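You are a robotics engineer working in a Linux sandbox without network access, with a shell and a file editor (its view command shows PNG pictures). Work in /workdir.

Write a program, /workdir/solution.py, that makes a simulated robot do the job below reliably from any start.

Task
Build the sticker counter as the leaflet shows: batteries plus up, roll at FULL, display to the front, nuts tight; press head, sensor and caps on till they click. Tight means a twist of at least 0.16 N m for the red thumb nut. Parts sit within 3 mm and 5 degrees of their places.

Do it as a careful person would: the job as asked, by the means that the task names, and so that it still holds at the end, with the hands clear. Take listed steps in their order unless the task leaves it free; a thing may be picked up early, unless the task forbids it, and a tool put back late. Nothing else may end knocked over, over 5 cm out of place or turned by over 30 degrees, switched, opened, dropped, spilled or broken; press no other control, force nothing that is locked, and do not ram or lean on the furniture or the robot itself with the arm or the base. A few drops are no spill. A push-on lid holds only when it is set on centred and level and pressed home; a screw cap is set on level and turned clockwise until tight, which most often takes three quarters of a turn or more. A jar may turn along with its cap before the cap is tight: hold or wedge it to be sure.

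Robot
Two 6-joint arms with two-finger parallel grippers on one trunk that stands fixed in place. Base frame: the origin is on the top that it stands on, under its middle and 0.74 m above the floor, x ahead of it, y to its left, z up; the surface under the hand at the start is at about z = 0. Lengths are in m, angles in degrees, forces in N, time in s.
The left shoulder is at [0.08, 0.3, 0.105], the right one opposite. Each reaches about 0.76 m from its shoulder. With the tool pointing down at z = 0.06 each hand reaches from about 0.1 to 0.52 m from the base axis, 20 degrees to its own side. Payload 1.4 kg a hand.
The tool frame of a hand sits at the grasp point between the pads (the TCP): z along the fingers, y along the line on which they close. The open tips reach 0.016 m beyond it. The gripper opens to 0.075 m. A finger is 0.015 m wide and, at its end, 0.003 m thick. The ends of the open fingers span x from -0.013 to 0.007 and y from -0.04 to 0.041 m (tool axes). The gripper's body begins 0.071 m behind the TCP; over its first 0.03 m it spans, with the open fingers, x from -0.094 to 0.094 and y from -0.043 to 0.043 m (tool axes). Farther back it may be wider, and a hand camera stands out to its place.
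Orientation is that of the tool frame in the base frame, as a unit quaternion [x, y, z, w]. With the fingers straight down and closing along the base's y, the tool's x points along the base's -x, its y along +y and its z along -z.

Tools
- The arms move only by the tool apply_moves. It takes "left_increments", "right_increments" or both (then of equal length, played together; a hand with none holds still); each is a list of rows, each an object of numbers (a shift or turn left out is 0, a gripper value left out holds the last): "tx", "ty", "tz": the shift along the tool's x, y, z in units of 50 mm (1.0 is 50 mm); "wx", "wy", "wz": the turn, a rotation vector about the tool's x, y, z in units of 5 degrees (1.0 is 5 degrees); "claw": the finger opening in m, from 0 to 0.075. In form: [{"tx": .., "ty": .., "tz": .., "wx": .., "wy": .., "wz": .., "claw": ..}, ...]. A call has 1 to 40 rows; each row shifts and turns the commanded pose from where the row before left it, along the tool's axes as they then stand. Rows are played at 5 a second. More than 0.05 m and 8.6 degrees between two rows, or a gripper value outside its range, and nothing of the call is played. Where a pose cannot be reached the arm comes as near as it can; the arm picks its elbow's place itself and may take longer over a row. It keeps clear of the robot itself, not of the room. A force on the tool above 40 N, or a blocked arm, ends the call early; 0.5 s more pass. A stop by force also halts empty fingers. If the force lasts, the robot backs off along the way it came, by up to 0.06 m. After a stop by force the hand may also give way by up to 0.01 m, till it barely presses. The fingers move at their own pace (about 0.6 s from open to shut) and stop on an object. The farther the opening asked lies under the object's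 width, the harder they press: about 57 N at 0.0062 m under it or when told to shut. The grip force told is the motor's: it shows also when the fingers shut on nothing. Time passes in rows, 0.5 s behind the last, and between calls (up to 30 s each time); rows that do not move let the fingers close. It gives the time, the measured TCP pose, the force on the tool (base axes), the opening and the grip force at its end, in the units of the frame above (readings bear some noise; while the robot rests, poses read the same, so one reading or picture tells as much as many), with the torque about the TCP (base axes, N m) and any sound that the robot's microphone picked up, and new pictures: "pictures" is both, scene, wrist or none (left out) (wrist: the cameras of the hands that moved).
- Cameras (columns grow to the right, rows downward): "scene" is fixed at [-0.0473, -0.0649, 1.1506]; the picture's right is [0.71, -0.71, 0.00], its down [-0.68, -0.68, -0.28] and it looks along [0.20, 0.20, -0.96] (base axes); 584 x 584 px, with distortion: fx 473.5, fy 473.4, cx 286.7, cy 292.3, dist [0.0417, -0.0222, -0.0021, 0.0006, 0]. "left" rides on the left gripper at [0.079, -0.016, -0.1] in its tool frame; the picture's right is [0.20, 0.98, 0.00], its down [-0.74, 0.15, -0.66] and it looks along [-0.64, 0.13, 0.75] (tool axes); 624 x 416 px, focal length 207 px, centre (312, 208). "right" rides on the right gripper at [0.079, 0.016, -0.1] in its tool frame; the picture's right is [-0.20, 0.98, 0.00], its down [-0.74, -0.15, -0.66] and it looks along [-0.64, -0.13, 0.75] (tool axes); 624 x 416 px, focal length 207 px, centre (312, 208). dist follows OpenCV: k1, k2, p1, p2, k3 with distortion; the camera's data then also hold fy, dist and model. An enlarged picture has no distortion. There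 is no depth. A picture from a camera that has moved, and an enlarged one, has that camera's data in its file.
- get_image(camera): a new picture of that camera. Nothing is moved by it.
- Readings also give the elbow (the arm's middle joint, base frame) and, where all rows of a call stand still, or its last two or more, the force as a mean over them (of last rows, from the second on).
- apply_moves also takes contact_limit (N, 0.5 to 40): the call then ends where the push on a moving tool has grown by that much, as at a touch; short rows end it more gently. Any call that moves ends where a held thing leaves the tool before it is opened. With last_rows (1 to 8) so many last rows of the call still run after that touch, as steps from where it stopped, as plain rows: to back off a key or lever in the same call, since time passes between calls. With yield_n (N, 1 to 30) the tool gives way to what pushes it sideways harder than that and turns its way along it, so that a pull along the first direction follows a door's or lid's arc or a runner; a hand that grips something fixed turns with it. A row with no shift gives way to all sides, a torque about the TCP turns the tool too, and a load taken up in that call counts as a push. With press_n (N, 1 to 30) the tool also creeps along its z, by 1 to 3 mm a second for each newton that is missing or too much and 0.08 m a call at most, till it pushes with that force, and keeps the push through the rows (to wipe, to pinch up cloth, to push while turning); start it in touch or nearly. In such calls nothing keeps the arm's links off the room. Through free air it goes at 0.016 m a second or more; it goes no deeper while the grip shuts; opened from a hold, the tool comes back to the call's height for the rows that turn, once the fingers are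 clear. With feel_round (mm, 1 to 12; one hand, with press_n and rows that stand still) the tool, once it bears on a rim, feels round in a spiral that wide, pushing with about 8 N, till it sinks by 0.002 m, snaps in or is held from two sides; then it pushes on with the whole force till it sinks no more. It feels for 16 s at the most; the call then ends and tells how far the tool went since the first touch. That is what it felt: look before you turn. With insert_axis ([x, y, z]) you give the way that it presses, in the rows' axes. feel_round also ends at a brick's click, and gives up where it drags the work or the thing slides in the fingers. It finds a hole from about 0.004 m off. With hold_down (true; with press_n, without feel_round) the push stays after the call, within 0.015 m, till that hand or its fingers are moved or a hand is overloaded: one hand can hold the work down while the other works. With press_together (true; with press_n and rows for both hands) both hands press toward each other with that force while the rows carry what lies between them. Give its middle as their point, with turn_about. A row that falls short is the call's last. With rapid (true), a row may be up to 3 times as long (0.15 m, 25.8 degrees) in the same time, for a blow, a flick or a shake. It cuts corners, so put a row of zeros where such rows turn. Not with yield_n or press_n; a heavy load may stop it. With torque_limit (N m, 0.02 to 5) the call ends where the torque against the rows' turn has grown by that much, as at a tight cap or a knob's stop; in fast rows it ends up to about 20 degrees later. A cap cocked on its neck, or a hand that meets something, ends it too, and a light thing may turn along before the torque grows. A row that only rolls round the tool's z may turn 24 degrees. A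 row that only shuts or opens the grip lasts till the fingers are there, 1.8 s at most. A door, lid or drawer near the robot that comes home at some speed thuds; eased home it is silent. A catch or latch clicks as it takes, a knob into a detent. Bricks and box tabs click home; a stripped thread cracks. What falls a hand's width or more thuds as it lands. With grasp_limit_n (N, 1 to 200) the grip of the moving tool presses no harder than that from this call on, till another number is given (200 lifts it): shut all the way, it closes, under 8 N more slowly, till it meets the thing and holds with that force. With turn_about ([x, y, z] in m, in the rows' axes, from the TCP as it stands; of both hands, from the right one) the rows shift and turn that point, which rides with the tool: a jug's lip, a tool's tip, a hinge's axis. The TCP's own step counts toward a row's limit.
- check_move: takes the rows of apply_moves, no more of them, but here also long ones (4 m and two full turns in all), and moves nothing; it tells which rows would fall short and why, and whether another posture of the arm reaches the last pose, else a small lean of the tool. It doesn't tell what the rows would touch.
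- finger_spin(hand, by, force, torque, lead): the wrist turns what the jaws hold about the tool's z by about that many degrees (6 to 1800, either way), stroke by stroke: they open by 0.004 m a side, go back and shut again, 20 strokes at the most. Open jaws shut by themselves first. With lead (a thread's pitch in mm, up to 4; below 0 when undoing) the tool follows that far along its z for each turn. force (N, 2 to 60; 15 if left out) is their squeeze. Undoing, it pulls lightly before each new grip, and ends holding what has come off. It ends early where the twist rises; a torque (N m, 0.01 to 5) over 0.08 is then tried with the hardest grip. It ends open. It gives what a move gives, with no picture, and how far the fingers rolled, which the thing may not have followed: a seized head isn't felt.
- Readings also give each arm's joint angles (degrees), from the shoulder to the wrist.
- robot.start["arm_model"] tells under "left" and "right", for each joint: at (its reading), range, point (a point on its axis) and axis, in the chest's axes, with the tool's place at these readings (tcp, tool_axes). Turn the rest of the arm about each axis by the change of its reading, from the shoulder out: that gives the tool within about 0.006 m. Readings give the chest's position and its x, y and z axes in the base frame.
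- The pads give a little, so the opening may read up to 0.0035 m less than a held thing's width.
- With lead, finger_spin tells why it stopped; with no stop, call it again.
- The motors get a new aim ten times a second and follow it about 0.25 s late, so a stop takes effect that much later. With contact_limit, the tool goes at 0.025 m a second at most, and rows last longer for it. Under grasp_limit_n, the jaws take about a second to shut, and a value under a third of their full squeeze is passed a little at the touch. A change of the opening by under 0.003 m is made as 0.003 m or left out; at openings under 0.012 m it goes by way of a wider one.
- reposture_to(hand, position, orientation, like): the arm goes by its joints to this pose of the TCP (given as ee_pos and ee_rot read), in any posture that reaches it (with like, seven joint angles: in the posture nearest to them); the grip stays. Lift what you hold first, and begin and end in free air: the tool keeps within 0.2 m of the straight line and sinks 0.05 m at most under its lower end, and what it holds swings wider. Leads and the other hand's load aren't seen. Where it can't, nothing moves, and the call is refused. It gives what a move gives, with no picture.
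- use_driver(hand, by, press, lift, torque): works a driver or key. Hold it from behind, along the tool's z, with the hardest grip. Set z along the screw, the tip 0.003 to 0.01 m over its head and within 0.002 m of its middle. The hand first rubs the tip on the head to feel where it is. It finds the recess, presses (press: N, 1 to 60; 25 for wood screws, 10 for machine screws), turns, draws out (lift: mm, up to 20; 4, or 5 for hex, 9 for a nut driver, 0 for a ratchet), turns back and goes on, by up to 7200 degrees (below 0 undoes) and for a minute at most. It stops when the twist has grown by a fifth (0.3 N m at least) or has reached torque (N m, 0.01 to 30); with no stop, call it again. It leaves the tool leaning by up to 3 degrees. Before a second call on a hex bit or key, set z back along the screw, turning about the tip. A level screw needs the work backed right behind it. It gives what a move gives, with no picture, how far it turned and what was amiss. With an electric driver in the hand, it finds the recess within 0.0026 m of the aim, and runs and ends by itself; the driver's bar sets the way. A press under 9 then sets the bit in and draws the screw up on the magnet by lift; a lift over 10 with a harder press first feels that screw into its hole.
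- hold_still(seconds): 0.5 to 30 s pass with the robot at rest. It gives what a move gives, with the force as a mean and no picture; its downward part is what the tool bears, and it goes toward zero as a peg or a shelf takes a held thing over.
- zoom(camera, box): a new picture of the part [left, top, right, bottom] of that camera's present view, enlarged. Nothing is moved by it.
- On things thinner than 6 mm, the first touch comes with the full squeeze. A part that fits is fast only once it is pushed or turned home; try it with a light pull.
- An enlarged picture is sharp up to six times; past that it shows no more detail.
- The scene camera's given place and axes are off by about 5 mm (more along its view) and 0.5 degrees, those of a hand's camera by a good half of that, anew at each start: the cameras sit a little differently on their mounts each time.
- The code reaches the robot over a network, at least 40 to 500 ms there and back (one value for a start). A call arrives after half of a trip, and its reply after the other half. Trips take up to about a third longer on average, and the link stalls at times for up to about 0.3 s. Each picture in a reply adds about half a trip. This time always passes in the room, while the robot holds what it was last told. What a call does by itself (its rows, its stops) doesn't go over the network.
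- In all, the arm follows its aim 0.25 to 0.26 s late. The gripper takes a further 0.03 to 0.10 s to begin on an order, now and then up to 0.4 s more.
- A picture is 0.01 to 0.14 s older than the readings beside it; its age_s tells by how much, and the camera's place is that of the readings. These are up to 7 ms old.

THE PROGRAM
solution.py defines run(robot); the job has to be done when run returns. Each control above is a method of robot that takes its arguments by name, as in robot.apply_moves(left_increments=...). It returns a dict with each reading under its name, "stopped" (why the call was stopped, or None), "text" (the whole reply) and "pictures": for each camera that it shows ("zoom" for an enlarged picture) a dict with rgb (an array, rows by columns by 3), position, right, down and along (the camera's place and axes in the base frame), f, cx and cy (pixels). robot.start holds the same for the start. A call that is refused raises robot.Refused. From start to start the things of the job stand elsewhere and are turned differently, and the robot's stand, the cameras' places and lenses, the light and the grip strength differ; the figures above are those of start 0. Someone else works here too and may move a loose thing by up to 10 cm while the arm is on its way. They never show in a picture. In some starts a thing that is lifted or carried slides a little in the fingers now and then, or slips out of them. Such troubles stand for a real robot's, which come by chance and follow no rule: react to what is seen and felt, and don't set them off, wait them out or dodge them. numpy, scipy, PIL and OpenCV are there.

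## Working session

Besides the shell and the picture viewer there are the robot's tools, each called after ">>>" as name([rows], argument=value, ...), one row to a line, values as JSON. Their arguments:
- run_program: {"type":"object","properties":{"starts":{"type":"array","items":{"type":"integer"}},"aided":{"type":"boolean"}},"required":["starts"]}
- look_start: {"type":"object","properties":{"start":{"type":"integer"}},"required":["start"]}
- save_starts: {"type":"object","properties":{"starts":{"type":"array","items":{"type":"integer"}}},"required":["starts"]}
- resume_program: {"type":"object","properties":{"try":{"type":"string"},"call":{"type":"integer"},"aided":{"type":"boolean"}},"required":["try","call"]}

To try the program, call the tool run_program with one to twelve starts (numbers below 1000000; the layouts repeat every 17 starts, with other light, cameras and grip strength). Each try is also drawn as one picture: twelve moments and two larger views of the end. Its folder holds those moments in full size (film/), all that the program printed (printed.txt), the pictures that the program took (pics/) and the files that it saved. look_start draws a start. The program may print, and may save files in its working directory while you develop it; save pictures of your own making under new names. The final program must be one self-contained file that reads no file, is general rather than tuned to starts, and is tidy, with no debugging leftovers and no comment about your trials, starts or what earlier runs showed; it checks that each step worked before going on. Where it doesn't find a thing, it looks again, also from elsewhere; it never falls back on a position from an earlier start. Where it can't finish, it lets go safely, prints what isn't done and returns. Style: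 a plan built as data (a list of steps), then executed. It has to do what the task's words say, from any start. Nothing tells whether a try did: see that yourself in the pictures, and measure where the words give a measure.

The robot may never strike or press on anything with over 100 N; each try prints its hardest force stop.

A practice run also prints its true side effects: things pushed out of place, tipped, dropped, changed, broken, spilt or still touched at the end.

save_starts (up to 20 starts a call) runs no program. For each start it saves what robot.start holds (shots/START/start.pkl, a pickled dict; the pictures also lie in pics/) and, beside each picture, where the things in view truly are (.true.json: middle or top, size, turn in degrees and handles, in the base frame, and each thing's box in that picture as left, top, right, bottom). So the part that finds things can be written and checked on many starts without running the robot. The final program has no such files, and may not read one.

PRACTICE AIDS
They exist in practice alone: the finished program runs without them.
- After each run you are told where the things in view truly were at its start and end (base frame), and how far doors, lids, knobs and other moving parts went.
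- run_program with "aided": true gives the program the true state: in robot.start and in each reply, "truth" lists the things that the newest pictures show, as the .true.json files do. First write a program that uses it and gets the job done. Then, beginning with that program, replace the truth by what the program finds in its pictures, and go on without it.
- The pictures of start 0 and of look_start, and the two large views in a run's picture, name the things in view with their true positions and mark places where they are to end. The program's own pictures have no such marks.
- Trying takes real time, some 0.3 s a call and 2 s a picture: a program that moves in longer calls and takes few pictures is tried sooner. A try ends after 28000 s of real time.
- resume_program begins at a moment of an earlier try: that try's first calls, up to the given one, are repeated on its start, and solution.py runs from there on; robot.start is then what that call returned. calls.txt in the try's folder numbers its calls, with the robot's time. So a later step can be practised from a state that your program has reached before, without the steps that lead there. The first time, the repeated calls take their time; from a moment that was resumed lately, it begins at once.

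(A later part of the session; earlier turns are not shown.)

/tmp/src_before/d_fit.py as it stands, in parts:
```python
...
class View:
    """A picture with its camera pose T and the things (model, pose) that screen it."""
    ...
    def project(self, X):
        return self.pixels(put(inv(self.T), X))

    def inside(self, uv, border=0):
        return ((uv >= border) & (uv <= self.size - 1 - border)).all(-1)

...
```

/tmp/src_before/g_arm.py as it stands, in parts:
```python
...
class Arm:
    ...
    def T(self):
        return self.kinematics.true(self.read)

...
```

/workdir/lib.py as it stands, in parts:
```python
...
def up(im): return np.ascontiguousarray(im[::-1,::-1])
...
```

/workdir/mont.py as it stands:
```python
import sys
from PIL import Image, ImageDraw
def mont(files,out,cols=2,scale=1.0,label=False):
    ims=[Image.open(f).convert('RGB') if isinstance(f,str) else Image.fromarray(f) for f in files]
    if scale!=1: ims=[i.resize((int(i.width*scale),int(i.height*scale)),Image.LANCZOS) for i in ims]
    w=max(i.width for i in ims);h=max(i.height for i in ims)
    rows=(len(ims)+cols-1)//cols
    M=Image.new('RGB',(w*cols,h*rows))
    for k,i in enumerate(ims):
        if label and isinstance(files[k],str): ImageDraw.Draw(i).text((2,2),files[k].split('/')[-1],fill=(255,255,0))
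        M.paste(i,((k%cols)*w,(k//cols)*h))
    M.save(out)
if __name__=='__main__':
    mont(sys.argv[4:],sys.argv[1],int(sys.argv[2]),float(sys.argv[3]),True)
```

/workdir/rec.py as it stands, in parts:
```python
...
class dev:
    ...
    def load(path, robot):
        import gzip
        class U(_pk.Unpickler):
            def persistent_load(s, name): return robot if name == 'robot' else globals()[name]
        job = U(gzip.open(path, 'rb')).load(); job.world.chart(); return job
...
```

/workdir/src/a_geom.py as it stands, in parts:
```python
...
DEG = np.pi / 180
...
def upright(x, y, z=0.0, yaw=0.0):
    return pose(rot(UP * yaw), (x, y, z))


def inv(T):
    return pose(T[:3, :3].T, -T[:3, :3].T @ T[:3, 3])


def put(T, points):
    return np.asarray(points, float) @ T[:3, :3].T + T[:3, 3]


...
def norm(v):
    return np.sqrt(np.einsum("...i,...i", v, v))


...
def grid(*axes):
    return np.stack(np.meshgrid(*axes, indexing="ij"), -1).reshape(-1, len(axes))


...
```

>>> run_program(starts=[73,74,75,76,77,78,79,80,81,82,83,84])

```text
start 73: the program ran to its end; ended at 1608 s after 756 calls; force stops 0; side effects: none; picture: runs/028_start73/film.png
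truly, at the start (base frame, m): sticker counter base middle [0.33, 0.036, 0.05], turned -88.0 degrees; brass thrust bush middle [0.453, 0.236, 0.006], turned -40.0 degrees; orange reel platter middle [0.097, 0.125, 0.018], turned 105.0 degrees; clear top flange middle [0.137, -0.049, 0.008], turned -74.0 degrees; brass thrust bush middle [0.275, 0.264, 0.006], turned 11.0 degrees; orange reel platter middle [0.415, 0.452, 0.018], turned 101.0 degrees; clear top flange middle [0.348, -0.169, 0.008], turned 180.0 degrees; full sticker roll middle [0.352, 0.312, 0.017], turned 146.0 degrees; empty card core middle [0.233, 0.368, 0.017], turned -173.0 degrees; white guide roller middle [0.549, -0.354, 0.018], turned 23.0 degrees; white guide roller middle [0.309, -0.345, 0.018], turned -177.0 degrees; white guide roller middle [0.418, -0.157, 0.018], turned -28.0 degrees; green battery middle [0.448, -0.052, 0.025], turned -148.0 degrees; green battery middle [0.492, -0.001, 0.025], turned -20.0 degrees; red thumb nut middle [0.46, 0.136, 0.007], turned 176.0 degrees; red thumb nut middle [0.466, 0.066, 0.007], turned -164.0 degrees
truly, at the end (base frame, m): sticker counter base middle [0.33, 0.036, 0.05], turned -88.0 degrees; orange reel platter middle [0.355, -0.049, 0.05], turned 18.0 degrees; clear top flange middle [0.349, 0.122, 0.078], turned 18.0 degrees; orange reel platter middle [0.35, 0.121, 0.05], turned 44.0 degrees; clear top flange middle [0.354, -0.049, 0.078], turned -179.0 degrees; full sticker roll middle [0.35, 0.122, 0.053], turned 178.0 degrees; empty card core middle [0.355, -0.048, 0.053], turned -4.0 degrees; white guide roller middle [0.284, -0.082, 0.052], turned -95.0 degrees; white guide roller middle [0.278, -0.024, 0.052], turned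 35.0 degrees; white guide roller middle [0.274, 0.096, 0.052], turned -154.0 degrees; red thumb nut middle [0.349, 0.121, 0.093], turned -123.0 degrees; red thumb nut middle [0.355, -0.049, 0.093], turned -160.0 degrees; black pin cap middle [0.274, 0.096, 0.076], turned -147.0 degrees; black pin cap middle [0.278, -0.024, 0.076], turned 37.0 degrees; black pin cap middle [0.284, -0.082, 0.076], turned 118.0 degrees; yellow fork sensor middle [0.276, 0.034, 0.047], turned 92.0 degrees
battery 1: done
battery 2: done
sensor: the sensor has swung in the fingers
sensor: the sensor is not where it was
sensor: done
head: done
bush 1: done
bush 2: the bush is not where it was
bush 2: done
platter 1: done
platter 2: done
full roll: done
empty core: done
flange 1: done
flange 2: done
nut 1: done
nut 2: done
roller 1: done
roller 2: done
roller 3: done
cap 1: done
cap 2: done
cap 3: done
The sticker counter is built.

start 74: the program ran to its end; ended at 1252 s after 684 calls; force stops 0; side effects: none; picture: runs/028_start74/film.png
truly, at the start (base frame, m): sticker counter base middle [0.337, 0.123, 0.05], turned -90.0 degrees; brass thrust bush middle [0.487, 0.301, 0.006], turned 46.0 degrees; orange reel platter middle [0.23, 0.366, 0.018], turned 61.0 degrees; clear top flange middle [0.181, -0.319, 0.008], turned -107.0 degrees; brass thrust bush middle [0.094, 0.446, 0.006], turned 62.0 degrees; orange reel platter middle [0.392, 0.378, 0.018], turned -161.0 degrees; clear top flange middle [0.402, -0.105, 0.008], turned -123.0 degrees; full sticker roll middle [0.311, 0.514, 0.017], turned -102.0 degrees; white guide roller middle [0.172, 0.093, 0.018], turned -46.0 degrees; white guide roller middle [0.241, -0.125, 0.018], turned -146.0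 degrees; white guide roller middle [0.388, -0.238, 0.018], turned -8.0 degrees; green battery middle [0.189, -0.148, 0.025], turned -64.0 degrees; green battery middle [0.491, 0.107, 0.025], turned 119.0 degrees; red thumb nut middle [0.447, 0.229, 0.007], turned -106.0 degrees; red thumb nut middle [0.457, 0.167, 0.007], turned -25.0 degrees; black pin cap middle [0.307, -0.379, 0.006], turned 22.0 degrees
truly, at the end (base frame, m): sticker counter base middle [0.337, 0.123, 0.05], turned -90.0 degrees; orange reel platter middle [0.359, 0.039, 0.05], turned -14.0 degrees; clear top flange middle [0.359, 0.039, 0.078], turned 12.0 degrees; orange reel platter middle [0.36, 0.209, 0.05], turned 168.0 degrees; clear top flange middle [0.36, 0.208, 0.078], turned -3.0 degrees; full sticker roll middle [0.36, 0.209, 0.053], turned -132.0 degrees; empty card core middle [0.359, 0.039, 0.053], turned -93.0 degrees; white guide roller middle [0.283, 0.186, 0.052], turned -47.0 degrees; white guide roller middle [0.283, 0.066, 0.052], turned -56.0 degrees; white guide roller middle [0.286, 0.007, 0.052], turned 111.0 degrees; red thumb nut middle [0.36, 0.208, 0.093], turned -89.0 degrees; red thumb nut middle [0.359, 0.038, 0.093], turned 4.0 degrees; black pin cap middle [0.287, 0.008, 0.076], turned -52.0 degrees; black pin cap middle [0.284, 0.186, 0.076], turned 173.0 degrees; black pin cap middle [0.283, 0.066, 0.076], turned 17.0 degrees; yellow fork sensor middle [0.283, 0.124, 0.047], turned 90.0 degrees
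battery 1: done
battery 2: done
sensor: done
head: done
bush 1: done
bush 2: done
platter 1: done
platter 2: done
full roll: done
empty core: done
flange 1: done
flange 2: done
nut 1: done
nut 2: done
roller 1: done
roller 2: done
roller 3: done
cap 1: done
cap 2: done
cap 3: done
The sticker counter is built.

start 75: the program ran to its end; ended at 1248 s after 683 calls; force stops 0; side effects: none; picture: runs/028_start75/film.png
truly, at the start (base frame, m): sticker counter base middle [0.229, -0.029, 0.05], turned 2.0 degrees; brass thrust bush middle [0.289, 0.21, 0.006], turned -172.0 degrees; orange reel platter middle [0.125, 0.133, 0.018], turned 130.0 degrees; clear top flange middle [0.287, -0.205, 0.008], turned 175.0 degrees; brass thrust bush middle [0.284, 0.158, 0.006], turned -95.0 degrees; orange reel platter middle [0.422, 0.294, 0.018], turned -14.0 degrees; clear top flange middle [0.398, -0.191, 0.008], turned -176.0 degrees; full sticker roll middle [0.313, 0.355, 0.017], turned -64.0 degrees; empty card core middle [0.432, 0.041, 0.017], turned -127.0 degrees; white guide roller middle [0.179, -0.397, 0.018], turned 43.0 degrees; white guide roller middle [0.192, -0.263, 0.018], turned 71.0 degrees; white guide roller middle [0.47, -0.08, 0.018], turned 15.0 degrees; green battery middle [0.122, -0.136, 0.025], turned 99.0 degrees; green battery middle [0.496, -0.21, 0.025], turned -16.0 degrees; red thumb nut middle [0.416, 0.178, 0.007], turned 151.0 degrees; red thumb nut middle [0.469, 0.157, 0.007], turned 126.0 degrees
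truly, at the end (base frame, m): sticker counter base middle [0.229, -0.029, 0.05], turned 2.0 degrees; orange reel platter middle [0.144, -0.01, 0.05], turned 116.0 degrees; clear top flange middle [0.143, -0.01, 0.078], turned -108.0 degrees; orange reel platter middle [0.314, -0.004, 0.05], turned -73.0 degrees; clear top flange middle [0.313, -0.004, 0.078], turned -144.0 degrees; full sticker roll middle [0.144, -0.01, 0.053], turned 179.0 degrees; empty card core middle [0.314, -0.004, 0.053], turned -159.0 degrees; white guide roller middle [0.169, -0.085, 0.052], turned 136.0 degrees; white guide roller middle [0.289, -0.082, 0.052], turned -47.0 degrees; white guide roller middle [0.346, -0.076, 0.052], turned -93.0 degrees; red thumb nut middle [0.143, -0.01, 0.093], turned 93.0 degrees; red thumb nut middle [0.313, -0.004, 0.093], turned 86.0 degrees; black pin cap middle [0.169, -0.085, 0.076], turned -175.0 degrees; black pin cap middle [0.289, -0.081, 0.076], turned -145.0 degrees; black pin cap middle [0.346, -0.075, 0.076], turned -85.0 degrees; yellow fork sensor middle [0.231, -0.083, 0.047], turned -179.0 degrees
battery 1: done
battery 2: done
sensor: done
head: done
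bush 1: done
bush 2: done
platter 1: done
platter 2: done
full roll: done
empty core: the core is not where it was
empty core: done
flange 1: done
flange 2: done
nut 1: done
nut 2: done
roller 1: done
roller 2: done
roller 3: done
cap 1: done
cap 2: done
cap 3: done
The sticker counter is built.

start 76: the program ran to its end; ended at 1999 s after 903 calls; force stops 0; side effects: none; picture: runs/028_start76/film.png
truly, at the start (base frame, m): sticker counter base middle [0.353, -0.249, 0.05], turned -89.0 degrees; brass thrust bush middle [0.313, 0.007, 0.006], turned 137.0 degrees; orange reel platter middle [0.372, 0.19, 0.018], turned 16.0 degrees; clear top flange middle [0.177, -0.3, 0.008], turned -59.0 degrees; brass thrust bush middle [0.167, -0.194, 0.006], turned -91.0 degrees; orange reel platter middle [0.212, 0.091, 0.018], turned 12.0 degrees; clear top flange middle [0.387, -0.487, 0.008], turned -172.0 degrees; full sticker roll middle [0.501, 0.056, 0.017], turned 128.0 degrees; empty card core middle [0.249, -0.047, 0.017], turned -55.0 degrees; white guide roller middle [0.549, -0.594, 0.018], turned 48.0 degrees; white guide roller middle [0.09, -0.636, 0.018], turned -82.0 degrees; white guide roller middle [0.511, -0.293, 0.018], turned -138.0 degrees; green battery middle [0.451, -0.673, 0.025], turned -113.0 degrees; green battery middle [0.278, -0.462, 0.025], turned 60.0 degrees; red thumb nut middle [0.469, -0.158, 0.007], turned 171.0 degrees; red thumb nut middle [0.481, -0.227, 0.007], turned 13.0 degrees
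truly, at the end (base frame, m): sticker counter base middle [0.353, -0.249, 0.05], turned -89.0 degrees; orange reel platter middle [0.374, -0.163, 0.05], turned -102.0 degrees; clear top flange middle [0.373, -0.163, 0.078], turned -88.0 degrees; orange reel platter middle [0.376, -0.334, 0.05], turned -62.0 degrees; clear top flange middle [0.376, -0.334, 0.078], turned -143.0 degrees; full sticker roll middle [0.374, -0.164, 0.053], turned 54.0 degrees; empty card core middle [0.376, -0.334, 0.053], turned 3.0 degrees; white guide roller middle [0.3, -0.308, 0.052], turned 62.0 degrees; white guide roller middle [0.304, -0.366, 0.052], turned -67.0 degrees; white guide roller middle [0.297, -0.188, 0.052], turned 142.0 degrees; red thumb nut middle [0.373, -0.164, 0.093], turned -113.0 degrees; red thumb nut middle [0.376, -0.334, 0.093], turned 31.0 degrees; black pin cap middle [0.298, -0.188, 0.076], turned -163.0 degrees; black pin cap middle [0.305, -0.366, 0.076], turned -91.0 degrees; black pin cap middle [0.3, -0.308, 0.076], turned -153.0 degrees; yellow fork sensor middle [0.299, -0.25, 0.047], turned 91.0 degrees
battery 1: done
battery 2: done
sensor: done
head: done
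bush 1: done
bush 2: done
platter 1: done
platter 2: done
full roll: done
empty core: the core slipped out of the fingers
empty core: done
flange 1: done
flange 2: the flange is not where it was
flange 2: done
nut 1: done
nut 2: done
roller 1: the roller slipped out of the fingers
roller 1: done
roller 2: done
roller 3: done
cap 1: done
cap 2: done
cap 3: done
The sticker counter is built.

start 77: the program ran to its end; ended at 1510 s after 690 calls; force stops 0; side effects: none; picture: runs/028_start77/film.png
truly, at the start (base frame, m): sticker counter base middle [0.343, -0.181, 0.05], turned -89.0 degrees; brass thrust bush middle [0.25, 0.006, 0.006], turned -1.0 degrees; orange reel platter middle [0.113, 0.151, 0.018], turned -56.0 degrees; clear top flange middle [0.221, -0.586, 0.008], turned -11.0 degrees; brass thrust bush middle [0.149, 0.024, 0.006], turned -167.0 degrees; orange reel platter middle [0.366, 0.104, 0.018], turned 23.0 degrees; clear top flange middle [0.399, -0.401, 0.008], turned -170.0 degrees; full sticker roll middle [0.529, 0.144, 0.017], turned 11.0 degrees; empty card core middle [0.364, 0.002, 0.017], turned 77.0 degrees; white guide roller middle [0.392, -0.559, 0.018], turned 35.0 degrees; white guide roller middle [0.453, -0.309, 0.018], turned 120.0 degrees; white guide roller middle [0.468, -0.248, 0.018], turned 30.0 degrees; green battery middle [0.145, -0.426, 0.025], turned 60.0 degrees; red thumb nut middle [0.455, -0.042, 0.007], turned 158.0 degrees; red thumb nut middle [0.458, -0.194, 0.007], turned -152.0 degrees; black pin cap middle [0.526, -0.47, 0.006], turned -2.0 degrees
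truly, at the end (base frame, m): sticker counter base middle [0.343, -0.181, 0.05], turned -89.0 degrees; orange reel platter middle [0.364, -0.096, 0.05], turned 95.0 degrees; clear top flange middle [0.366, -0.266, 0.078], turned 38.0 degrees; orange reel platter middle [0.366, -0.266, 0.05], turned -92.0 degrees; clear top flange middle [0.364, -0.096, 0.078], turned -49.0 degrees; full sticker roll middle [0.363, -0.096, 0.053], turned -3.0 degrees; empty card core middle [0.365, -0.266, 0.053], turned 1.0 degrees; white guide roller middle [0.294, -0.298, 0.052], turned 7.0 degrees; white guide roller middle [0.29, -0.24, 0.052], turned -109.0 degrees; white guide roller middle [0.289, -0.12, 0.052], turned -45.0 degrees; red thumb nut middle [0.364, -0.096, 0.093], turned 103.0 degrees; red thumb nut middle [0.366, -0.266, 0.093], turned -136.0 degrees; black pin cap middle [0.288, -0.12, 0.076], turned -69.0 degrees; black pin cap middle [0.295, -0.298, 0.076], turned 49.0 degrees; black pin cap middle [0.29, -0.24, 0.076], turned 57.0 degrees; yellow fork sensor middle [0.289, -0.182, 0.047], turned -89.0 degrees
battery 1: done
battery 2: done
sensor: done
head: done
bush 1: done
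bush 2: done
platter 1: done
platter 2: the platter is not where it was
platter 2: done
full roll: done
empty core: done
flange 1: done
flange 2: the flange slipped out of the fingers
flange 2: done
nut 1: done
nut 2: done
roller 1: done
roller 2: done
roller 3: done
cap 1: done
cap 2: done
cap 3: done
The sticker counter is built.

start 78: the program ran to its end; ended at 1309 s after 679 calls; force stops 0; side effects: none; picture: runs/028_start78/film.png
truly, at the start (base frame, m): sticker counter base middle [0.335, -0.18, 0.05], turned -90.0 degrees; brass thrust bush middle [0.146, 0.102, 0.006], turned 151.0 degrees; orange reel platter middle [0.298, 0.028, 0.018], turned -172.0 degrees; clear top flange middle [0.149, -0.128, 0.008], turned 142.0 degrees; brass thrust bush middle [0.208, -0.033, 0.006], turned 173.0 degrees; orange reel platter middle [0.465, 0.096, 0.018], turned -127.0 degrees; clear top flange middle [0.446, -0.662, 0.008], turned -166.0 degrees; full sticker roll middle [0.328, 0.264, 0.017], turned 48.0 degrees; empty card core middle [0.117, -0.025, 0.017], turned -82.0 degrees; white guide roller middle [0.353, -0.594, 0.018], turned -19.0 degrees; white guide roller middle [0.376, -0.363, 0.018], turned -73.0 degrees; white guide roller middle [0.075, -0.462, 0.018], turned 127.0 degrees; green battery middle [0.447, -0.159, 0.025], turned -61.0 degrees; green battery middle [0.395, -0.493, 0.025], turned -41.0 degrees; red thumb nut middle [0.477, -0.039, 0.007], turned 154.0 degrees; red thumb nut middle [0.481, -0.095, 0.007], turned 96.0 degrees
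truly, at the end (base frame, m): sticker counter base middle [0.335, -0.18, 0.05], turned -90.0 degrees; orange reel platter middle [0.357, -0.265, 0.05], turned 129.0 degrees; clear top flange middle [0.357, -0.095, 0.078], turned 112.0 degrees; orange reel platter middle [0.357, -0.095, 0.05], turned -142.0 degrees; clear top flange middle [0.357, -0.265, 0.078], turned -122.0 degrees; full sticker roll middle [0.357, -0.094, 0.053], turned 3.0 degrees; empty card core middle [0.356, -0.265, 0.053], turned -142.0 degrees; white guide roller middle [0.285, -0.296, 0.052], turned -35.0 degrees; white guide roller middle [0.281, -0.118, 0.052], turned -44.0 degrees; white guide roller middle [0.281, -0.238, 0.052], turned -143.0 degrees; red thumb nut middle [0.357, -0.095, 0.093], turned -56.0 degrees; red thumb nut middle [0.357, -0.265, 0.093], turned -8.0 degrees; black pin cap middle [0.281, -0.238, 0.076], turned 147.0 degrees; black pin cap middle [0.285, -0.296, 0.076], turned 28.0 degrees; black pin cap middle [0.281, -0.118, 0.076], turned 174.0 degrees; yellow fork sensor middle [0.281, -0.18, 0.047], turned 90.0 degrees
battery 1: done
battery 2: done
sensor: done
head: done
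bush 1: done
bush 2: done
platter 1: done
platter 2: done
full roll: done
empty core: done
flange 1: done
flange 2: done
nut 1: done
nut 2: done
roller 1: done
roller 2: done
roller 3: done
cap 1: done
cap 2: done
cap 3: done
The sticker counter is built.

start 79: the program ran to its end; ended at 1531 s after 737 calls; force stops 0; side effects: none; picture: runs/028_start79/film.png
truly, at the start (base frame, m): sticker counter base middle [0.349, -0.181, 0.05], turned -92.0 degrees; brass thrust bush middle [0.111, 0.066, 0.006], turned -168.0 degrees; orange reel platter middle [0.229, 0.33, 0.018], turned -179.0 degrees; clear top flange middle [0.283, -0.392, 0.008], turned 165.0 degrees; brass thrust bush middle [0.254, 0.015, 0.006], turned 57.0 degrees; orange reel platter middle [0.417, 0.088, 0.018], turned -161.0 degrees; clear top flange middle [0.404, -0.395, 0.008], turned -178.0 degrees; full sticker roll middle [0.301, 0.156, 0.017], turned 24.0 degrees; empty card core middle [0.167, -0.035, 0.017], turned 109.0 degrees; white guide roller middle [0.387, -0.684, 0.018], turned 53.0 degrees; white guide roller middle [0.299, -0.601, 0.018], turned 103.0 degrees; white guide roller middle [0.473, -0.324, 0.018], turned 39.0 degrees; green battery middle [0.485, -0.521, 0.025], turned 18.0 degrees; green battery middle [0.16, -0.544, 0.025], turned 30.0 degrees; red thumb nut middle [0.483, -0.05, 0.007], turned 43.0 degrees; red thumb nut middle [0.473, -0.122, 0.007], turned -158.0 degrees
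truly, at the end (base frame, m): sticker counter base middle [0.349, -0.181, 0.05], turned -92.0 degrees; brass thrust bush middle [0.374, -0.097, 0.026], turned 131.0 degrees; orange reel platter middle [0.375, -0.097, 0.05], turned 121.0 degrees; clear top flange middle [0.368, -0.267, 0.078], turned -167.0 degrees; orange reel platter middle [0.367, -0.267, 0.05], turned -179.0 degrees; clear top flange middle [0.374, -0.097, 0.078], turned -135.0 degrees; full sticker roll middle [0.375, -0.097, 0.053], turned 6.0 degrees; empty card core middle [0.367, -0.266, 0.053], turned 47.0 degrees; white guide roller middle [0.295, -0.295, 0.052], turned 66.0 degrees; white guide roller middle [0.293, -0.237, 0.052], turned 132.0 degrees; white guide roller middle [0.297, -0.117, 0.052], turned 126.0 degrees; red thumb nut middle [0.374, -0.097, 0.093], turned -171.0 degrees; red thumb nut middle [0.368, -0.267, 0.093], turned 112.0 degrees; black pin cap middle [0.293, -0.237, 0.076], turned -155.0 degrees; black pin cap middle [0.298, -0.117, 0.076], turned 110.0 degrees; black pin cap middle [0.295, -0.295, 0.076], turned -163.0 degrees
battery 1: done
battery 2: done
sensor: done
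head: done
bush 1: done
bush 2: done
platter 1: done
platter 2: done
full roll: done
empty core: done
flange 1: done
flange 2: done
nut 1: done
nut 2: the nut is not where it was
nut 2: done
roller 1: done
roller 2: done
roller 3: done
cap 1: done
cap 2: done
cap 3: done
The sticker counter is built.

start 80: the program ran to its end; ended at 1923 s after 758 calls; force stops 0; side effects: none; picture: runs/028_start80/film.png
truly, at the start (base frame, m): sticker counter base middle [0.329, -0.012, 0.05], turned -89.0 degrees; brass thrust bush middle [0.223, 0.16, 0.006], turned 171.0 degrees; orange reel platter middle [0.215, 0.248, 0.018], turned 96.0 degrees; clear top flange middle [0.048, -0.137, 0.008], turned -76.0 degrees; brass thrust bush middle [0.465, 0.197, 0.006], turned 59.0 degrees; orange reel platter middle [0.229, 0.401, 0.018], turned 18.0 degrees; clear top flange middle [0.399, -0.213, 0.008], turned 177.0 degrees; full sticker roll middle [0.43, 0.402, 0.017], turned -30.0 degrees; empty card core middle [0.43, 0.286, 0.017], turned 101.0 degrees; white guide roller middle [0.217, -0.12, 0.018], turned -33.0 degrees; white guide roller middle [0.498, -0.053, 0.018], turned 162.0 degrees; white guide roller middle [0.479, -0.338, 0.018], turned -80.0 degrees; green battery middle [0.471, -0.233, 0.025], turned 37.0 degrees; green battery middle [0.493, -0.441, 0.025], turned 28.0 degrees; red thumb nut middle [0.469, 0.078, 0.007], turned 23.0 degrees; red thumb nut middle [0.495, 0.006, 0.007], turned 175.0 degrees
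truly, at the end (base frame, m): sticker counter base middle [0.329, -0.012, 0.05], turned -89.0 degrees; orange reel platter middle [0.352, -0.097, 0.05], turned -9.0 degrees; clear top flange middle [0.35, 0.073, 0.078], turned -15.0 degrees; orange reel platter middle [0.351, 0.073, 0.05], turned -57.0 degrees; clear top flange middle [0.352, -0.097, 0.078], turned -153.0 degrees; full sticker roll middle [0.351, 0.073, 0.053], turned -118.0 degrees; empty card core middle [0.352, -0.098, 0.053], turned 0.0 degrees; white guide roller middle [0.276, -0.071, 0.052], turned -92.0 degrees; white guide roller middle [0.274, 0.049, 0.052], turned 165.0 degrees; white guide roller middle [0.281, -0.128, 0.052], turned 10.0 degrees; red thumb nut middle [0.35, 0.073, 0.093], turned 53.0 degrees; red thumb nut middle [0.352, -0.097, 0.093], turned 147.0 degrees; black pin cap middle [0.281, -0.129, 0.076], turned -139.0 degrees; black pin cap middle [0.276, -0.071, 0.076], turned -55.0 degrees; black pin cap middle [0.275, 0.049, 0.076], turned 104.0 degrees; yellow fork sensor middle [0.275, -0.013, 0.047], turned -90.0 degrees
battery 1: done
battery 2: done
sensor: done
head: no head was found
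head: done
bush 1: done
bush 2: done
platter 1: done
platter 2: done
full roll: done
empty core: done
flange 1: done
flange 2: done
nut 1: done
nut 2: done
roller 1: done
roller 2: done
roller 3: done
cap 1: done
cap 2: done
cap 3: done
The sticker counter is built.

start 81: the program ran to its end; ended at 1637 s after 750 calls; force stops 0; side effects: none; picture: runs/028_start81/film.png
truly, at the start (base frame, m): sticker counter base middle [0.355, 0.126, 0.05], turned -90.0 degrees; brass thrust bush middle [0.301, 0.595, 0.006], turned 154.0 degrees; orange reel platter middle [0.099, 0.502, 0.018], turned 8.0 degrees; clear top flange middle [0.113, 0.029, 0.008], turned -175.0 degrees; brass thrust bush middle [0.238, 0.231, 0.006], turned -43.0 degrees; orange reel platter middle [0.3, 0.372, 0.018], turned -72.0 degrees; clear top flange middle [0.565, -0.161, 0.008], turned 16.0 degrees; full sticker roll middle [0.46, 0.446, 0.017], turned -159.0 degrees; empty card core middle [0.299, 0.513, 0.017], turned -108.0 degrees; white guide roller middle [0.266, -0.045, 0.018], turned -18.0 degrees; white guide roller middle [0.387, -0.056, 0.018], turned 169.0 degrees; white guide roller middle [0.485, -0.147, 0.018], turned -34.0 degrees; green battery middle [0.384, -0.129, 0.025], turned 77.0 degrees; green battery middle [0.472, -0.033, 0.025], turned 65.0 degrees; red thumb nut middle [0.39, 0.387, 0.007], turned 27.0 degrees; red thumb nut middle [0.474, 0.18, 0.007], turned 37.0 degrees
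truly, at the end (base frame, m): sticker counter base middle [0.355, 0.126, 0.05], turned -90.0 degrees; orange reel platter middle [0.378, 0.211, 0.05], turned -83.0 degrees; clear top flange middle [0.378, 0.212, 0.078], turned -159.0 degrees; orange reel platter middle [0.376, 0.041, 0.05], turned -117.0 degrees; clear top flange middle [0.376, 0.041, 0.078], turned 62.0 degrees; full sticker roll middle [0.378, 0.212, 0.053], turned -175.0 degrees; empty card core middle [0.376, 0.041, 0.053], turned 176.0 degrees; white guide roller middle [0.302, 0.189, 0.052], turned -4.0 degrees; white guide roller middle [0.301, 0.069, 0.052], turned -40.0 degrees; white guide roller middle [0.305, 0.011, 0.052], turned 7.0 degrees; red thumb nut middle [0.378, 0.211, 0.093], turned -4.0 degrees; red thumb nut middle [0.377, 0.041, 0.093], turned -68.0 degrees; black pin cap middle [0.304, 0.011, 0.076], turned -4.0 degrees; black pin cap middle [0.301, 0.069, 0.076], turned -178.0 degrees; black pin cap middle [0.302, 0.189, 0.076], turned -128.0 degrees; yellow fork sensor middle [0.301, 0.127, 0.047], turned -90.0 degrees
battery 1: done
battery 2: done
sensor: done
head: done
bush 1: done
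bush 2: done
platter 1: done
platter 2: done
full roll: done
empty core: done
flange 1: done
flange 2: done
nut 1: done
nut 2: done
roller 1: done
roller 2: done
roller 3: done
cap 1: done
cap 2: done
cap 3: done
The sticker counter is built.

start 82: the program ran to its end; ended at 1773 s after 860 calls; force stops 0; side effects: none; picture: runs/028_start82/film.png
truly, at the start (base frame, m): sticker counter base middle [0.333, 0.108, 0.05], turned -82.0 degrees; brass thrust bush middle [0.439, 0.465, 0.006], turned 165.0 degrees; orange reel platter middle [0.192, 0.35, 0.018], turned -50.0 degrees; clear top flange middle [0.215, -0.366, 0.008], turned -22.0 degrees; brass thrust bush middle [0.197, 0.475, 0.006], turned -36.0 degrees; orange reel platter middle [0.395, 0.326, 0.018], turned 164.0 degrees; clear top flange middle [0.144, 0.058, 0.008], turned 16.0 degrees; full sticker roll middle [0.371, 0.465, 0.017], turned -85.0 degrees; empty card core middle [0.339, 0.592, 0.017], turned 13.0 degrees; white guide roller middle [0.108, -0.167, 0.018], turned -95.0 degrees; white guide roller middle [0.574, -0.18, 0.018], turned -50.0 degrees; white guide roller middle [0.3, -0.331, 0.018], turned 2.0 degrees; green battery middle [0.404, -0.108, 0.025], turned 15.0 degrees; green battery middle [0.117, -0.074, 0.025], turned -38.0 degrees; red thumb nut middle [0.482, 0.082, 0.007], turned 104.0 degrees; red thumb nut middle [0.471, 0.218, 0.007], turned 2.0 degrees
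truly, at the end (base frame, m): sticker counter base middle [0.333, 0.108, 0.05], turned -83.0 degrees; orange reel platter middle [0.344, 0.195, 0.05], turned -13.0 degrees; clear top flange middle [0.366, 0.026, 0.078], turned -90.0 degrees; orange reel platter middle [0.366, 0.026, 0.05], turned 111.0 degrees; clear top flange middle [0.344, 0.195, 0.078], turned 83.0 degrees; full sticker roll middle [0.344, 0.195, 0.053], turned -108.0 degrees; empty card core middle [0.365, 0.026, 0.053], turned -78.0 degrees; white guide roller middle [0.271, 0.162, 0.052], turned -165.0 degrees; white guide roller middle [0.287, 0.043, 0.052], turned -147.0 degrees; white guide roller middle [0.299, -0.014, 0.052], turned 40.0 degrees; red thumb nut middle [0.366, 0.026, 0.093], turned 172.0 degrees; red thumb nut middle [0.344, 0.195, 0.093], turned -66.0 degrees; black pin cap middle [0.299, -0.014, 0.076], turned 158.0 degrees; black pin cap middle [0.272, 0.162, 0.076], turned 140.0 degrees; black pin cap middle [0.287, 0.043, 0.076], turned 27.0 degrees; yellow fork sensor middle [0.28, 0.101, 0.047], turned 97.0 degrees
battery 1: done
battery 2: done
sensor: done
head: done
bush 1: the bush slipped out of the fingers
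bush 1: done
bush 2: done
platter 1: done
platter 2: done
full roll: done
empty core: done
flange 1: done
flange 2: done
nut 1: done
nut 2: done
roller 1: the roller slipped out of the fingers
roller 1: done
roller 2: done
roller 3: done
cap 1: done
cap 2: done
cap 3: done
The sticker counter is built.

start 83: the program ran to its end; ended at 1323 s after 698 calls; force stops 0; side effects: none; picture: runs/028_start83/film.png
truly, at the start (base frame, m): sticker counter base middle [0.335, -0.18, 0.05], turned -90.0 degrees; brass thrust bush middle [0.296, 0.274, 0.006], turned -75.0 degrees; orange reel platter middle [0.277, 0.166, 0.018], turned -68.0 degrees; clear top flange middle [0.285, -0.387, 0.008], turned -70.0 degrees; brass thrust bush middle [0.171, 0.079, 0.006], turned 45.0 degrees; orange reel platter middle [0.16, -0.056, 0.018], turned -40.0 degrees; clear top flange middle [0.398, -0.397, 0.008], turned 180.0 degrees; full sticker roll middle [0.431, 0.016, 0.017], turned -153.0 degrees; empty card core middle [0.519, 0.111, 0.017], turned -26.0 degrees; white guide roller middle [0.369, -0.657, 0.018], turned -138.0 degrees; white guide roller middle [0.221, -0.597, 0.018], turned 72.0 degrees; white guide roller middle [0.214, -0.156, 0.018], turned 149.0 degrees; green battery middle [0.465, -0.198, 0.025], turned -23.0 degrees; green battery middle [0.305, -0.613, 0.025], turned -140.0 degrees; red thumb nut middle [0.487, -0.057, 0.007], turned -159.0 degrees; black pin cap middle [0.185, -0.467, 0.006], turned -34.0 degrees
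truly, at the end (base frame, m): sticker counter base middle [0.335, -0.18, 0.05], turned -90.0 degrees; brass thrust bush middle [0.357, -0.095, 0.026], turned 0.0 degrees; orange reel platter middle [0.357, -0.095, 0.05], turned 112.0 degrees; clear top flange middle [0.357, -0.095, 0.078], turned -9.0 degrees; brass thrust bush middle [0.357, -0.265, 0.026], turned -16.0 degrees; orange reel platter middle [0.357, -0.265, 0.05], turned -99.0 degrees; clear top flange middle [0.357, -0.265, 0.078], turned -165.0 degrees; full sticker roll middle [0.357, -0.094, 0.053], turned 132.0 degrees; empty card core middle [0.356, -0.265, 0.053], turned -130.0 degrees; white guide roller middle [0.285, -0.296, 0.052], turned 106.0 degrees; white guide roller middle [0.281, -0.238, 0.052], turned 160.0 degrees; white guide roller middle [0.281, -0.118, 0.052], turned 74.0 degrees; red thumb nut middle [0.357, -0.265, 0.093], turned 119.0 degrees; red thumb nut middle [0.357, -0.095, 0.093], turned 174.0 degrees; black pin cap middle [0.281, -0.238, 0.076], turned 56.0 degrees; black pin cap middle [0.285, -0.296, 0.076], turned -97.0 degrees
battery 1: done
battery 2: done
sensor: done
head: done
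bush 1: done
bush 2: done
platter 1: done
platter 2: done
full roll: done
empty core: done
flange 1: done
flange 2: done
nut 1: done
nut 2: done
roller 1: done
roller 2: done
roller 3: the fingers met something on their way to the roller
roller 3: done
cap 1: done
cap 2: done
cap 3: done
The sticker counter is built.

start 84: the program ran to its end; ended at 1440 s after 715 calls; force stops 0; side effects: none; picture: runs/028_start84/film.png
truly, at the start (base frame, m): sticker counter base middle [0.275, 0.004, 0.05], turned 2.0 degrees; brass thrust bush middle [0.32, 0.358, 0.006], turned -112.0 degrees; orange reel platter middle [0.336, 0.168, 0.018], turned 84.0 degrees; clear top flange middle [0.523, -0.335, 0.008], turned -114.0 degrees; brass thrust bush middle [0.227, 0.337, 0.006], turned 97.0 degrees; orange reel platter middle [0.419, 0.302, 0.018], turned -153.0 degrees; clear top flange middle [0.409, -0.166, 0.008], turned -100.0 degrees; full sticker roll middle [0.399, 0.418, 0.017], turned -122.0 degrees; empty card core middle [0.137, 0.191, 0.017], turned -23.0 degrees; white guide roller middle [0.409, -0.426, 0.018], turned -140.0 degrees; white guide roller middle [0.233, -0.366, 0.018], turned 131.0 degrees; white guide roller middle [0.284, -0.402, 0.018], turned 177.0 degrees; green battery middle [0.294, -0.232, 0.025], turned -135.0 degrees; green battery middle [0.261, -0.445, 0.025], turned 50.0 degrees; red thumb nut middle [0.478, 0.182, 0.007], turned 177.0 degrees; red thumb nut middle [0.502, -0.006, 0.007], turned -160.0 degrees
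truly, at the end (base frame, m): sticker counter base middle [0.275, 0.004, 0.05], turned 2.0 degrees; orange reel platter middle [0.189, 0.023, 0.05], turned 42.0 degrees; clear top flange middle [0.359, 0.029, 0.078], turned 130.0 degrees; orange reel platter middle [0.359, 0.029, 0.05], turned 164.0 degrees; clear top flange middle [0.189, 0.023, 0.078], turned -83.0 degrees; full sticker roll middle [0.189, 0.022, 0.053], turned 135.0 degrees; empty card core middle [0.359, 0.029, 0.053], turned 84.0 degrees; white guide roller middle [0.392, -0.042, 0.052], turned 163.0 degrees; white guide roller middle [0.214, -0.052, 0.052], turned -168.0 degrees; white guide roller middle [0.335, -0.048, 0.052], turned -167.0 degrees; red thumb nut middle [0.189, 0.023, 0.093], turned -152.0 degrees; red thumb nut middle [0.359, 0.029, 0.093], turned 142.0 degrees; black pin cap middle [0.392, -0.042, 0.076], turned -156.0 degrees; black pin cap middle [0.214, -0.052, 0.076], turned 99.0 degrees; black pin cap middle [0.334, -0.048, 0.076], turned -99.0 degrees; yellow fork sensor middle [0.276, -0.05, 0.047], turned -178.0 degrees
battery 1: done
battery 2: done
sensor: done
head: done
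bush 1: done
bush 2: done
platter 1: done
platter 2: done
full roll: done
empty core: done
flange 1: done
flange 2: the flange is not where it was
flange 2: done
nut 1: done
nut 2: done
roller 1: done
roller 2: done
roller 3: done
cap 1: done
cap 2: done
cap 3: done
The sticker counter is built.
```

```bash
cd /workdir && cat disp2.py bat2.py; python3 disp2.py 028 73:0.33,0.036,-88 74:0.337,0.123,-90 75:0.229,-0.029,2 76:0.353,-0.249,-89 77:0.343,-0.181,-89 78:0.335,-0.18,-90 79:0.349,-0.181,-92 80:0.329,-0.012,-89 81:0.355,0.126,-90 82:0.333,0.108,-83 83:0.335,-0.18,-90 84:0.275,0.004,2 && cp v/a.png v/disp028.png; python3 bat2.py 028 73:0.33,0.036,-88 74:0.337,0.123,-90 75:0.229,-0.029,2 76:0.353,-0.249,-89 77:0.343,-0.181,-89 78:0.335,-0.18,-90 79:0.349,-0.181,-92 80:0.329,-0.012,-89 81:0.355,0.126,-90 82:0.333,0.108,-83 83:0.335,-0.18,-90 84:0.275,0.004,2 && cp v/a.png v/bat028.png
```

```text
# best picture of the head's front, from a tidy run: disp2.py RUN start:x,y,deg ...
import sys,json
from lib import *
ims=[]
for spec in sys.argv[2:]:
    s,b=spec.split(':');x,y,deg=map(float,b.split(','));B=upright(x,y,0,deg*DEG);d='runs/%s_start%s'%(sys.argv[1],s)
    P=put(B,[0,.0265,.068]);files=sorted(glob.glob(d+'/pics/*.json'),key=lambda f:int(f.split('/')[-1].split('_')[0]));best=(0,None)
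    for f in files[int(.4*len(files)):]:
        j=json.load(open(f));j=j.get('camera',j) if isinstance(j.get('camera'),dict) else j
        if 'position' not in j: continue
        v=View(dict(j,rgb=np.zeros((416,624,3))));e=put(inv(B),v.T[:3,3])-[0,.0265,.068];m=-unit(e)[1]*min(v.f,500)/norm(e)
        uv=v.project(put(B,grid([-.04,.04],[.0265],[.05,.09])))
        if m>best[0] and v.inside(uv,15).all() and (uv[:,1]<250).all() and put(inv(v.T),P)[2]>.05: best=(m,f[:-5]+'.png',v)
    v=best[2];u=v.project(P);r=int(.085*v.f/norm(v.T[:3,3]-P))
    im=up(cv2.resize(cv2.getRectSubPix(cv2.imread(best[1]),(2*r,2*r),(float(u[0]),float(u[1]))),(300,300)));cv2.putText(im,s,(3,18),0,.6,(0,255,255),2);ims.append(im)
ims+=[0*ims[0]]*(-len(ims)%6)
cv2.imwrite('v/a.png',np.vstack([np.hstack(ims[k:k+6]) for k in range(0,len(ims),6)]))
# batteries in the holder, and the last cap, from a tidy run
import sys,json
from lib import *
ims=[];ends=[]
for spec in sys.argv[2:]:
    s,b=spec.split(':');x,y,deg=map(float,b.split(','));B=upright(x,y,0,deg*DEG);d='runs/%s_start%s'%(sys.argv[1],s)
    P=put(B,[0,.042,.062]);files=sorted(glob.glob(d+'/pics/*.json'),key=lambda f:int(f.split('/')[-1].split('_')[0]));best=(0,None)
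    for f in files[:int(.45*len(files))]:
        j=json.load(open(f))
        if 'position' not in j or j['f']<300: continue
        v=View(dict(j,rgb=np.zeros((416,624,3))));uv=v.project(put(B,grid([-.012,.012],[.042],[.05,.07])))
        if not v.inside(uv,0).all(): continue
        im=cv2.imread(f[:-5]+'.png');r=int(.045*v.f/norm(v.T[:3,3]-P));u=v.project(P)
        im=cv2.resize(cv2.getRectSubPix(im,(2*r,2*r),(float(u[0]),float(u[1]))),(200,200));c=np.float32(im)+5
        m=((c[...,1]/c[...,2]>1.25)|(c[...,2]/c[...,0]>1.6)&(c[...,2]/c[...,1]<1.35))[40:160,40:160].mean()
        if m>best[0]: best=(m,up(im))
    im=best[1] if best[0] else np.zeros((200,200,3),np.uint8);cv2.putText(im,s,(3,18),0,.6,(0,255,255),2);ims.append(im)
    ends.append(up(cv2.resize(cv2.imread(files[-1][:-5]+'.png')[:,104:520],(200,200))))
ims+=[0*ims[0]]*(-len(ims)%6);ends+=[0*ims[0]]*(-len(ends)%6);ims+=ends
cv2.imwrite('v/a.png',np.vstack([np.hstack(ims[k:k+6]) for k in range(0,len(ims),6)]))
```

View /workdir/v/disp028.png

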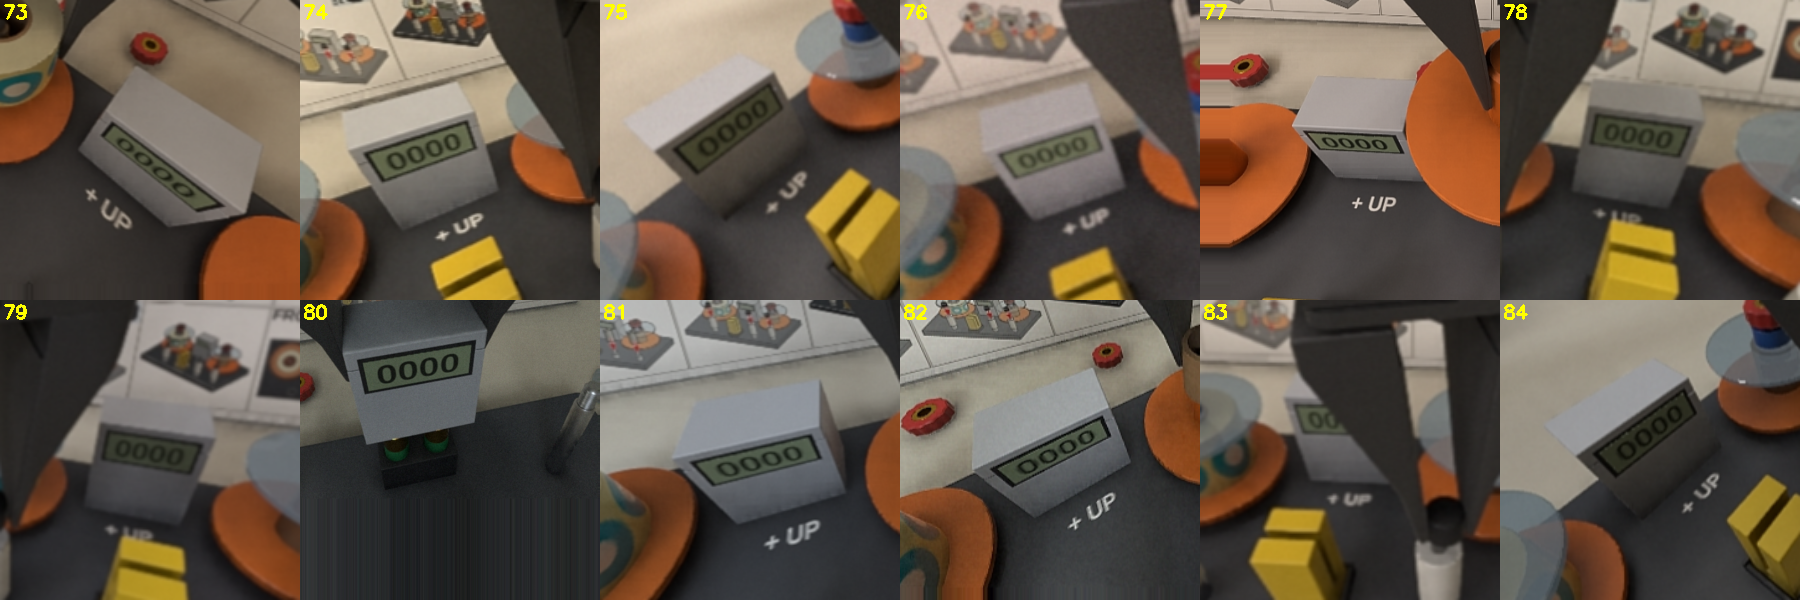

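View /workdir/v/bat028.png

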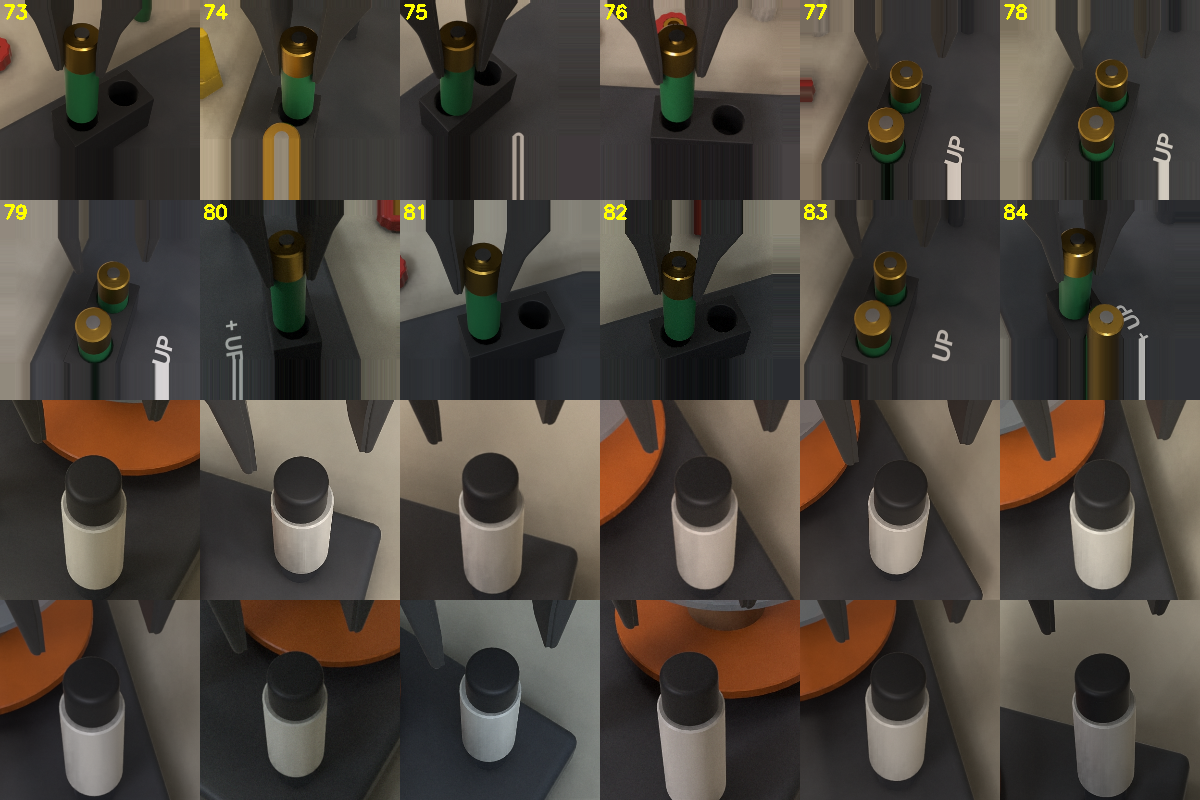

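View /workdir/runs/028_start83/film.png

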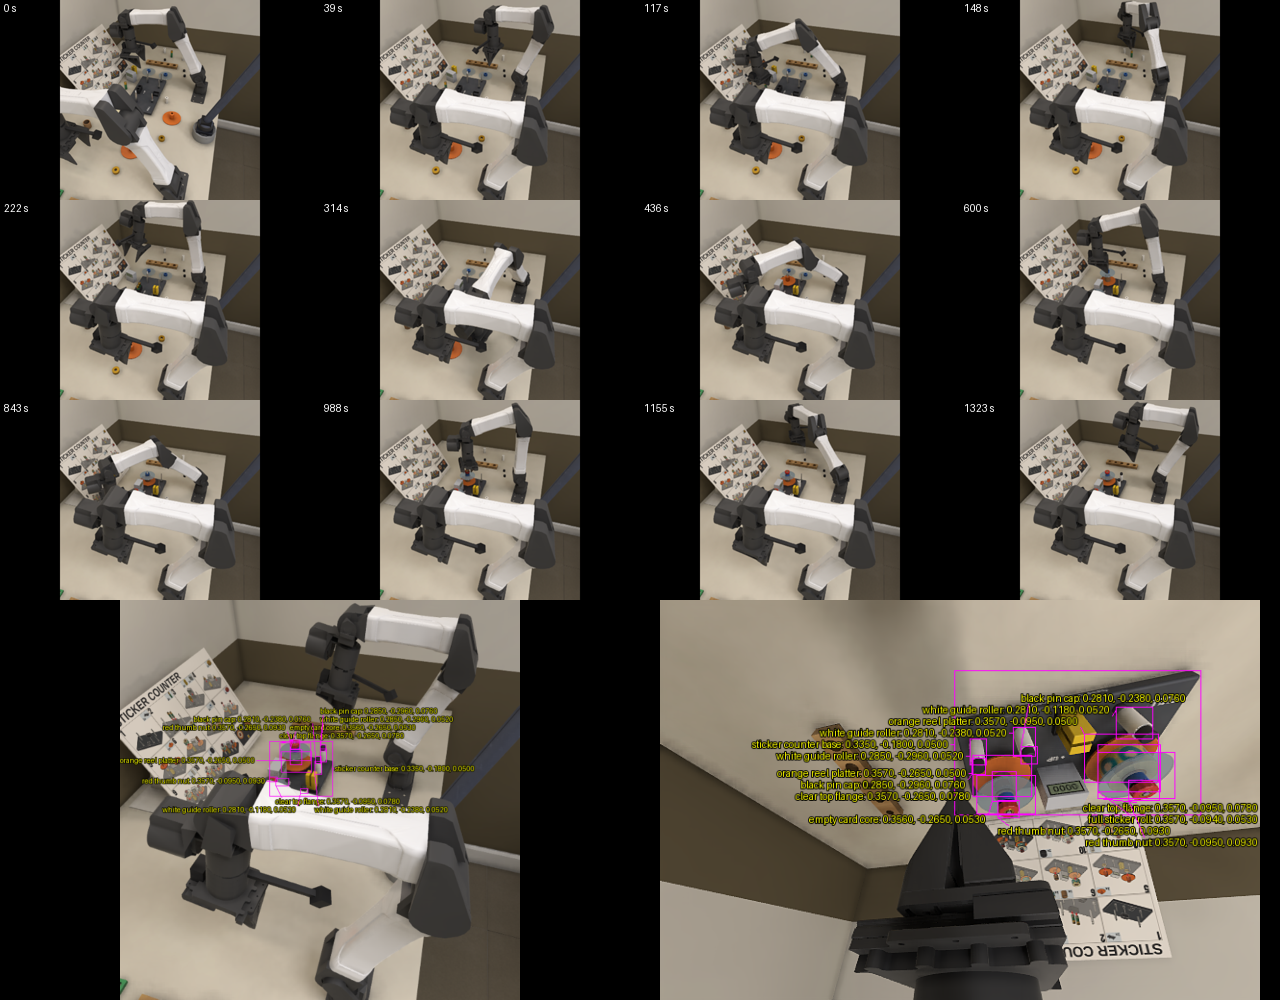

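```bash
cd /workdir && cat > bat3.py <<'E'
# the last views of the battery holder before the head goes on
import sys,json
from lib import *
rows=[]
for spec in sys.argv[2:]:
    s,b=spec.split(':');x,y,deg=map(float,b.split(','));B=upright(x,y,0,deg*DEG);d='runs/%s_start%s'%(sys.argv[1],s)
    P=put(B,[0,.042,.062]);files=sorted(glob.glob(d+'/pics/*.json'),key=lambda f:int(f.split('/')[-1].split('_')[0]));best=(0,None)
    for f in files[:int(.55*len(files))]:
        j=json.load(open(f))
        if 'position' not in j: continue
        v=View(dict(j,rgb=np.zeros((416,624,3))))
        uv=v.project(put(B,grid([-.012,.012],[.042],[.05,.07])))
        if not v.inside(uv,0).all() or put(inv(v.T),P)[2]<.05: continue
        im=cv2.imread(f[:-5]+'.png');r=int(.04*v.f/norm(v.T[:3,3]-P));u=v.project(P)
        im=cv2.resize(cv2.getRectSubPix(im,(2*r,2*r),(float(u[0]),float(u[1]))),(250,250));c=np.float32(im)+5
        g=np.uint8((c[...,1]/c[...,2]>1.25)&(c[...,1]/c[...,0]>1.1));n,l,st,_=cv2.connectedComponentsWithStats(cv2.erode(g,None))
        a=sorted(st[1:,4])[::-1]+[0,0];m=a[1]*min(r,60)
        if m>best[0]: best=(m,up(im))
    im=best[1] if best[0] else np.zeros((250,250,3),np.uint8);im=np.uint8(255*(im/255.)**.7);cv2.putText(im,s,(3,18),0,.6,(0,255,255),2);rows.append(im)
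rows+=[0*rows[0]]*(-len(rows)%4)
cv2.imwrite('v/a.png',np.vstack([np.hstack(rows[k:k+4]) for k in range(0,len(rows),4)]))
E
python3 bat3.py 028 73:0.33,0.036,-88 74:0.337,0.123,-90 75:0.229,-0.029,2 76:0.353,-0.249,-89 80:0.329,-0.012,-89 81:0.355,0.126,-90 82:0.333,0.108,-83 84:0.275,0.004,2; cp v/a.png v/bat028b.png; ls runs/028_start83 | head; grep -n -i -E "stop|touch|contact" runs/028_start83/calls.txt | tail -30; head -5 runs/028_start83/calls.txt
```

```text
calls.txt
film
film.png
pics
printed.txt
solution.py
1 1.9 s apply_moves
2 3.1 s apply_moves
3 3.3 s zoom
4 5.2 s apply_moves
5 6.6 s apply_moves
```

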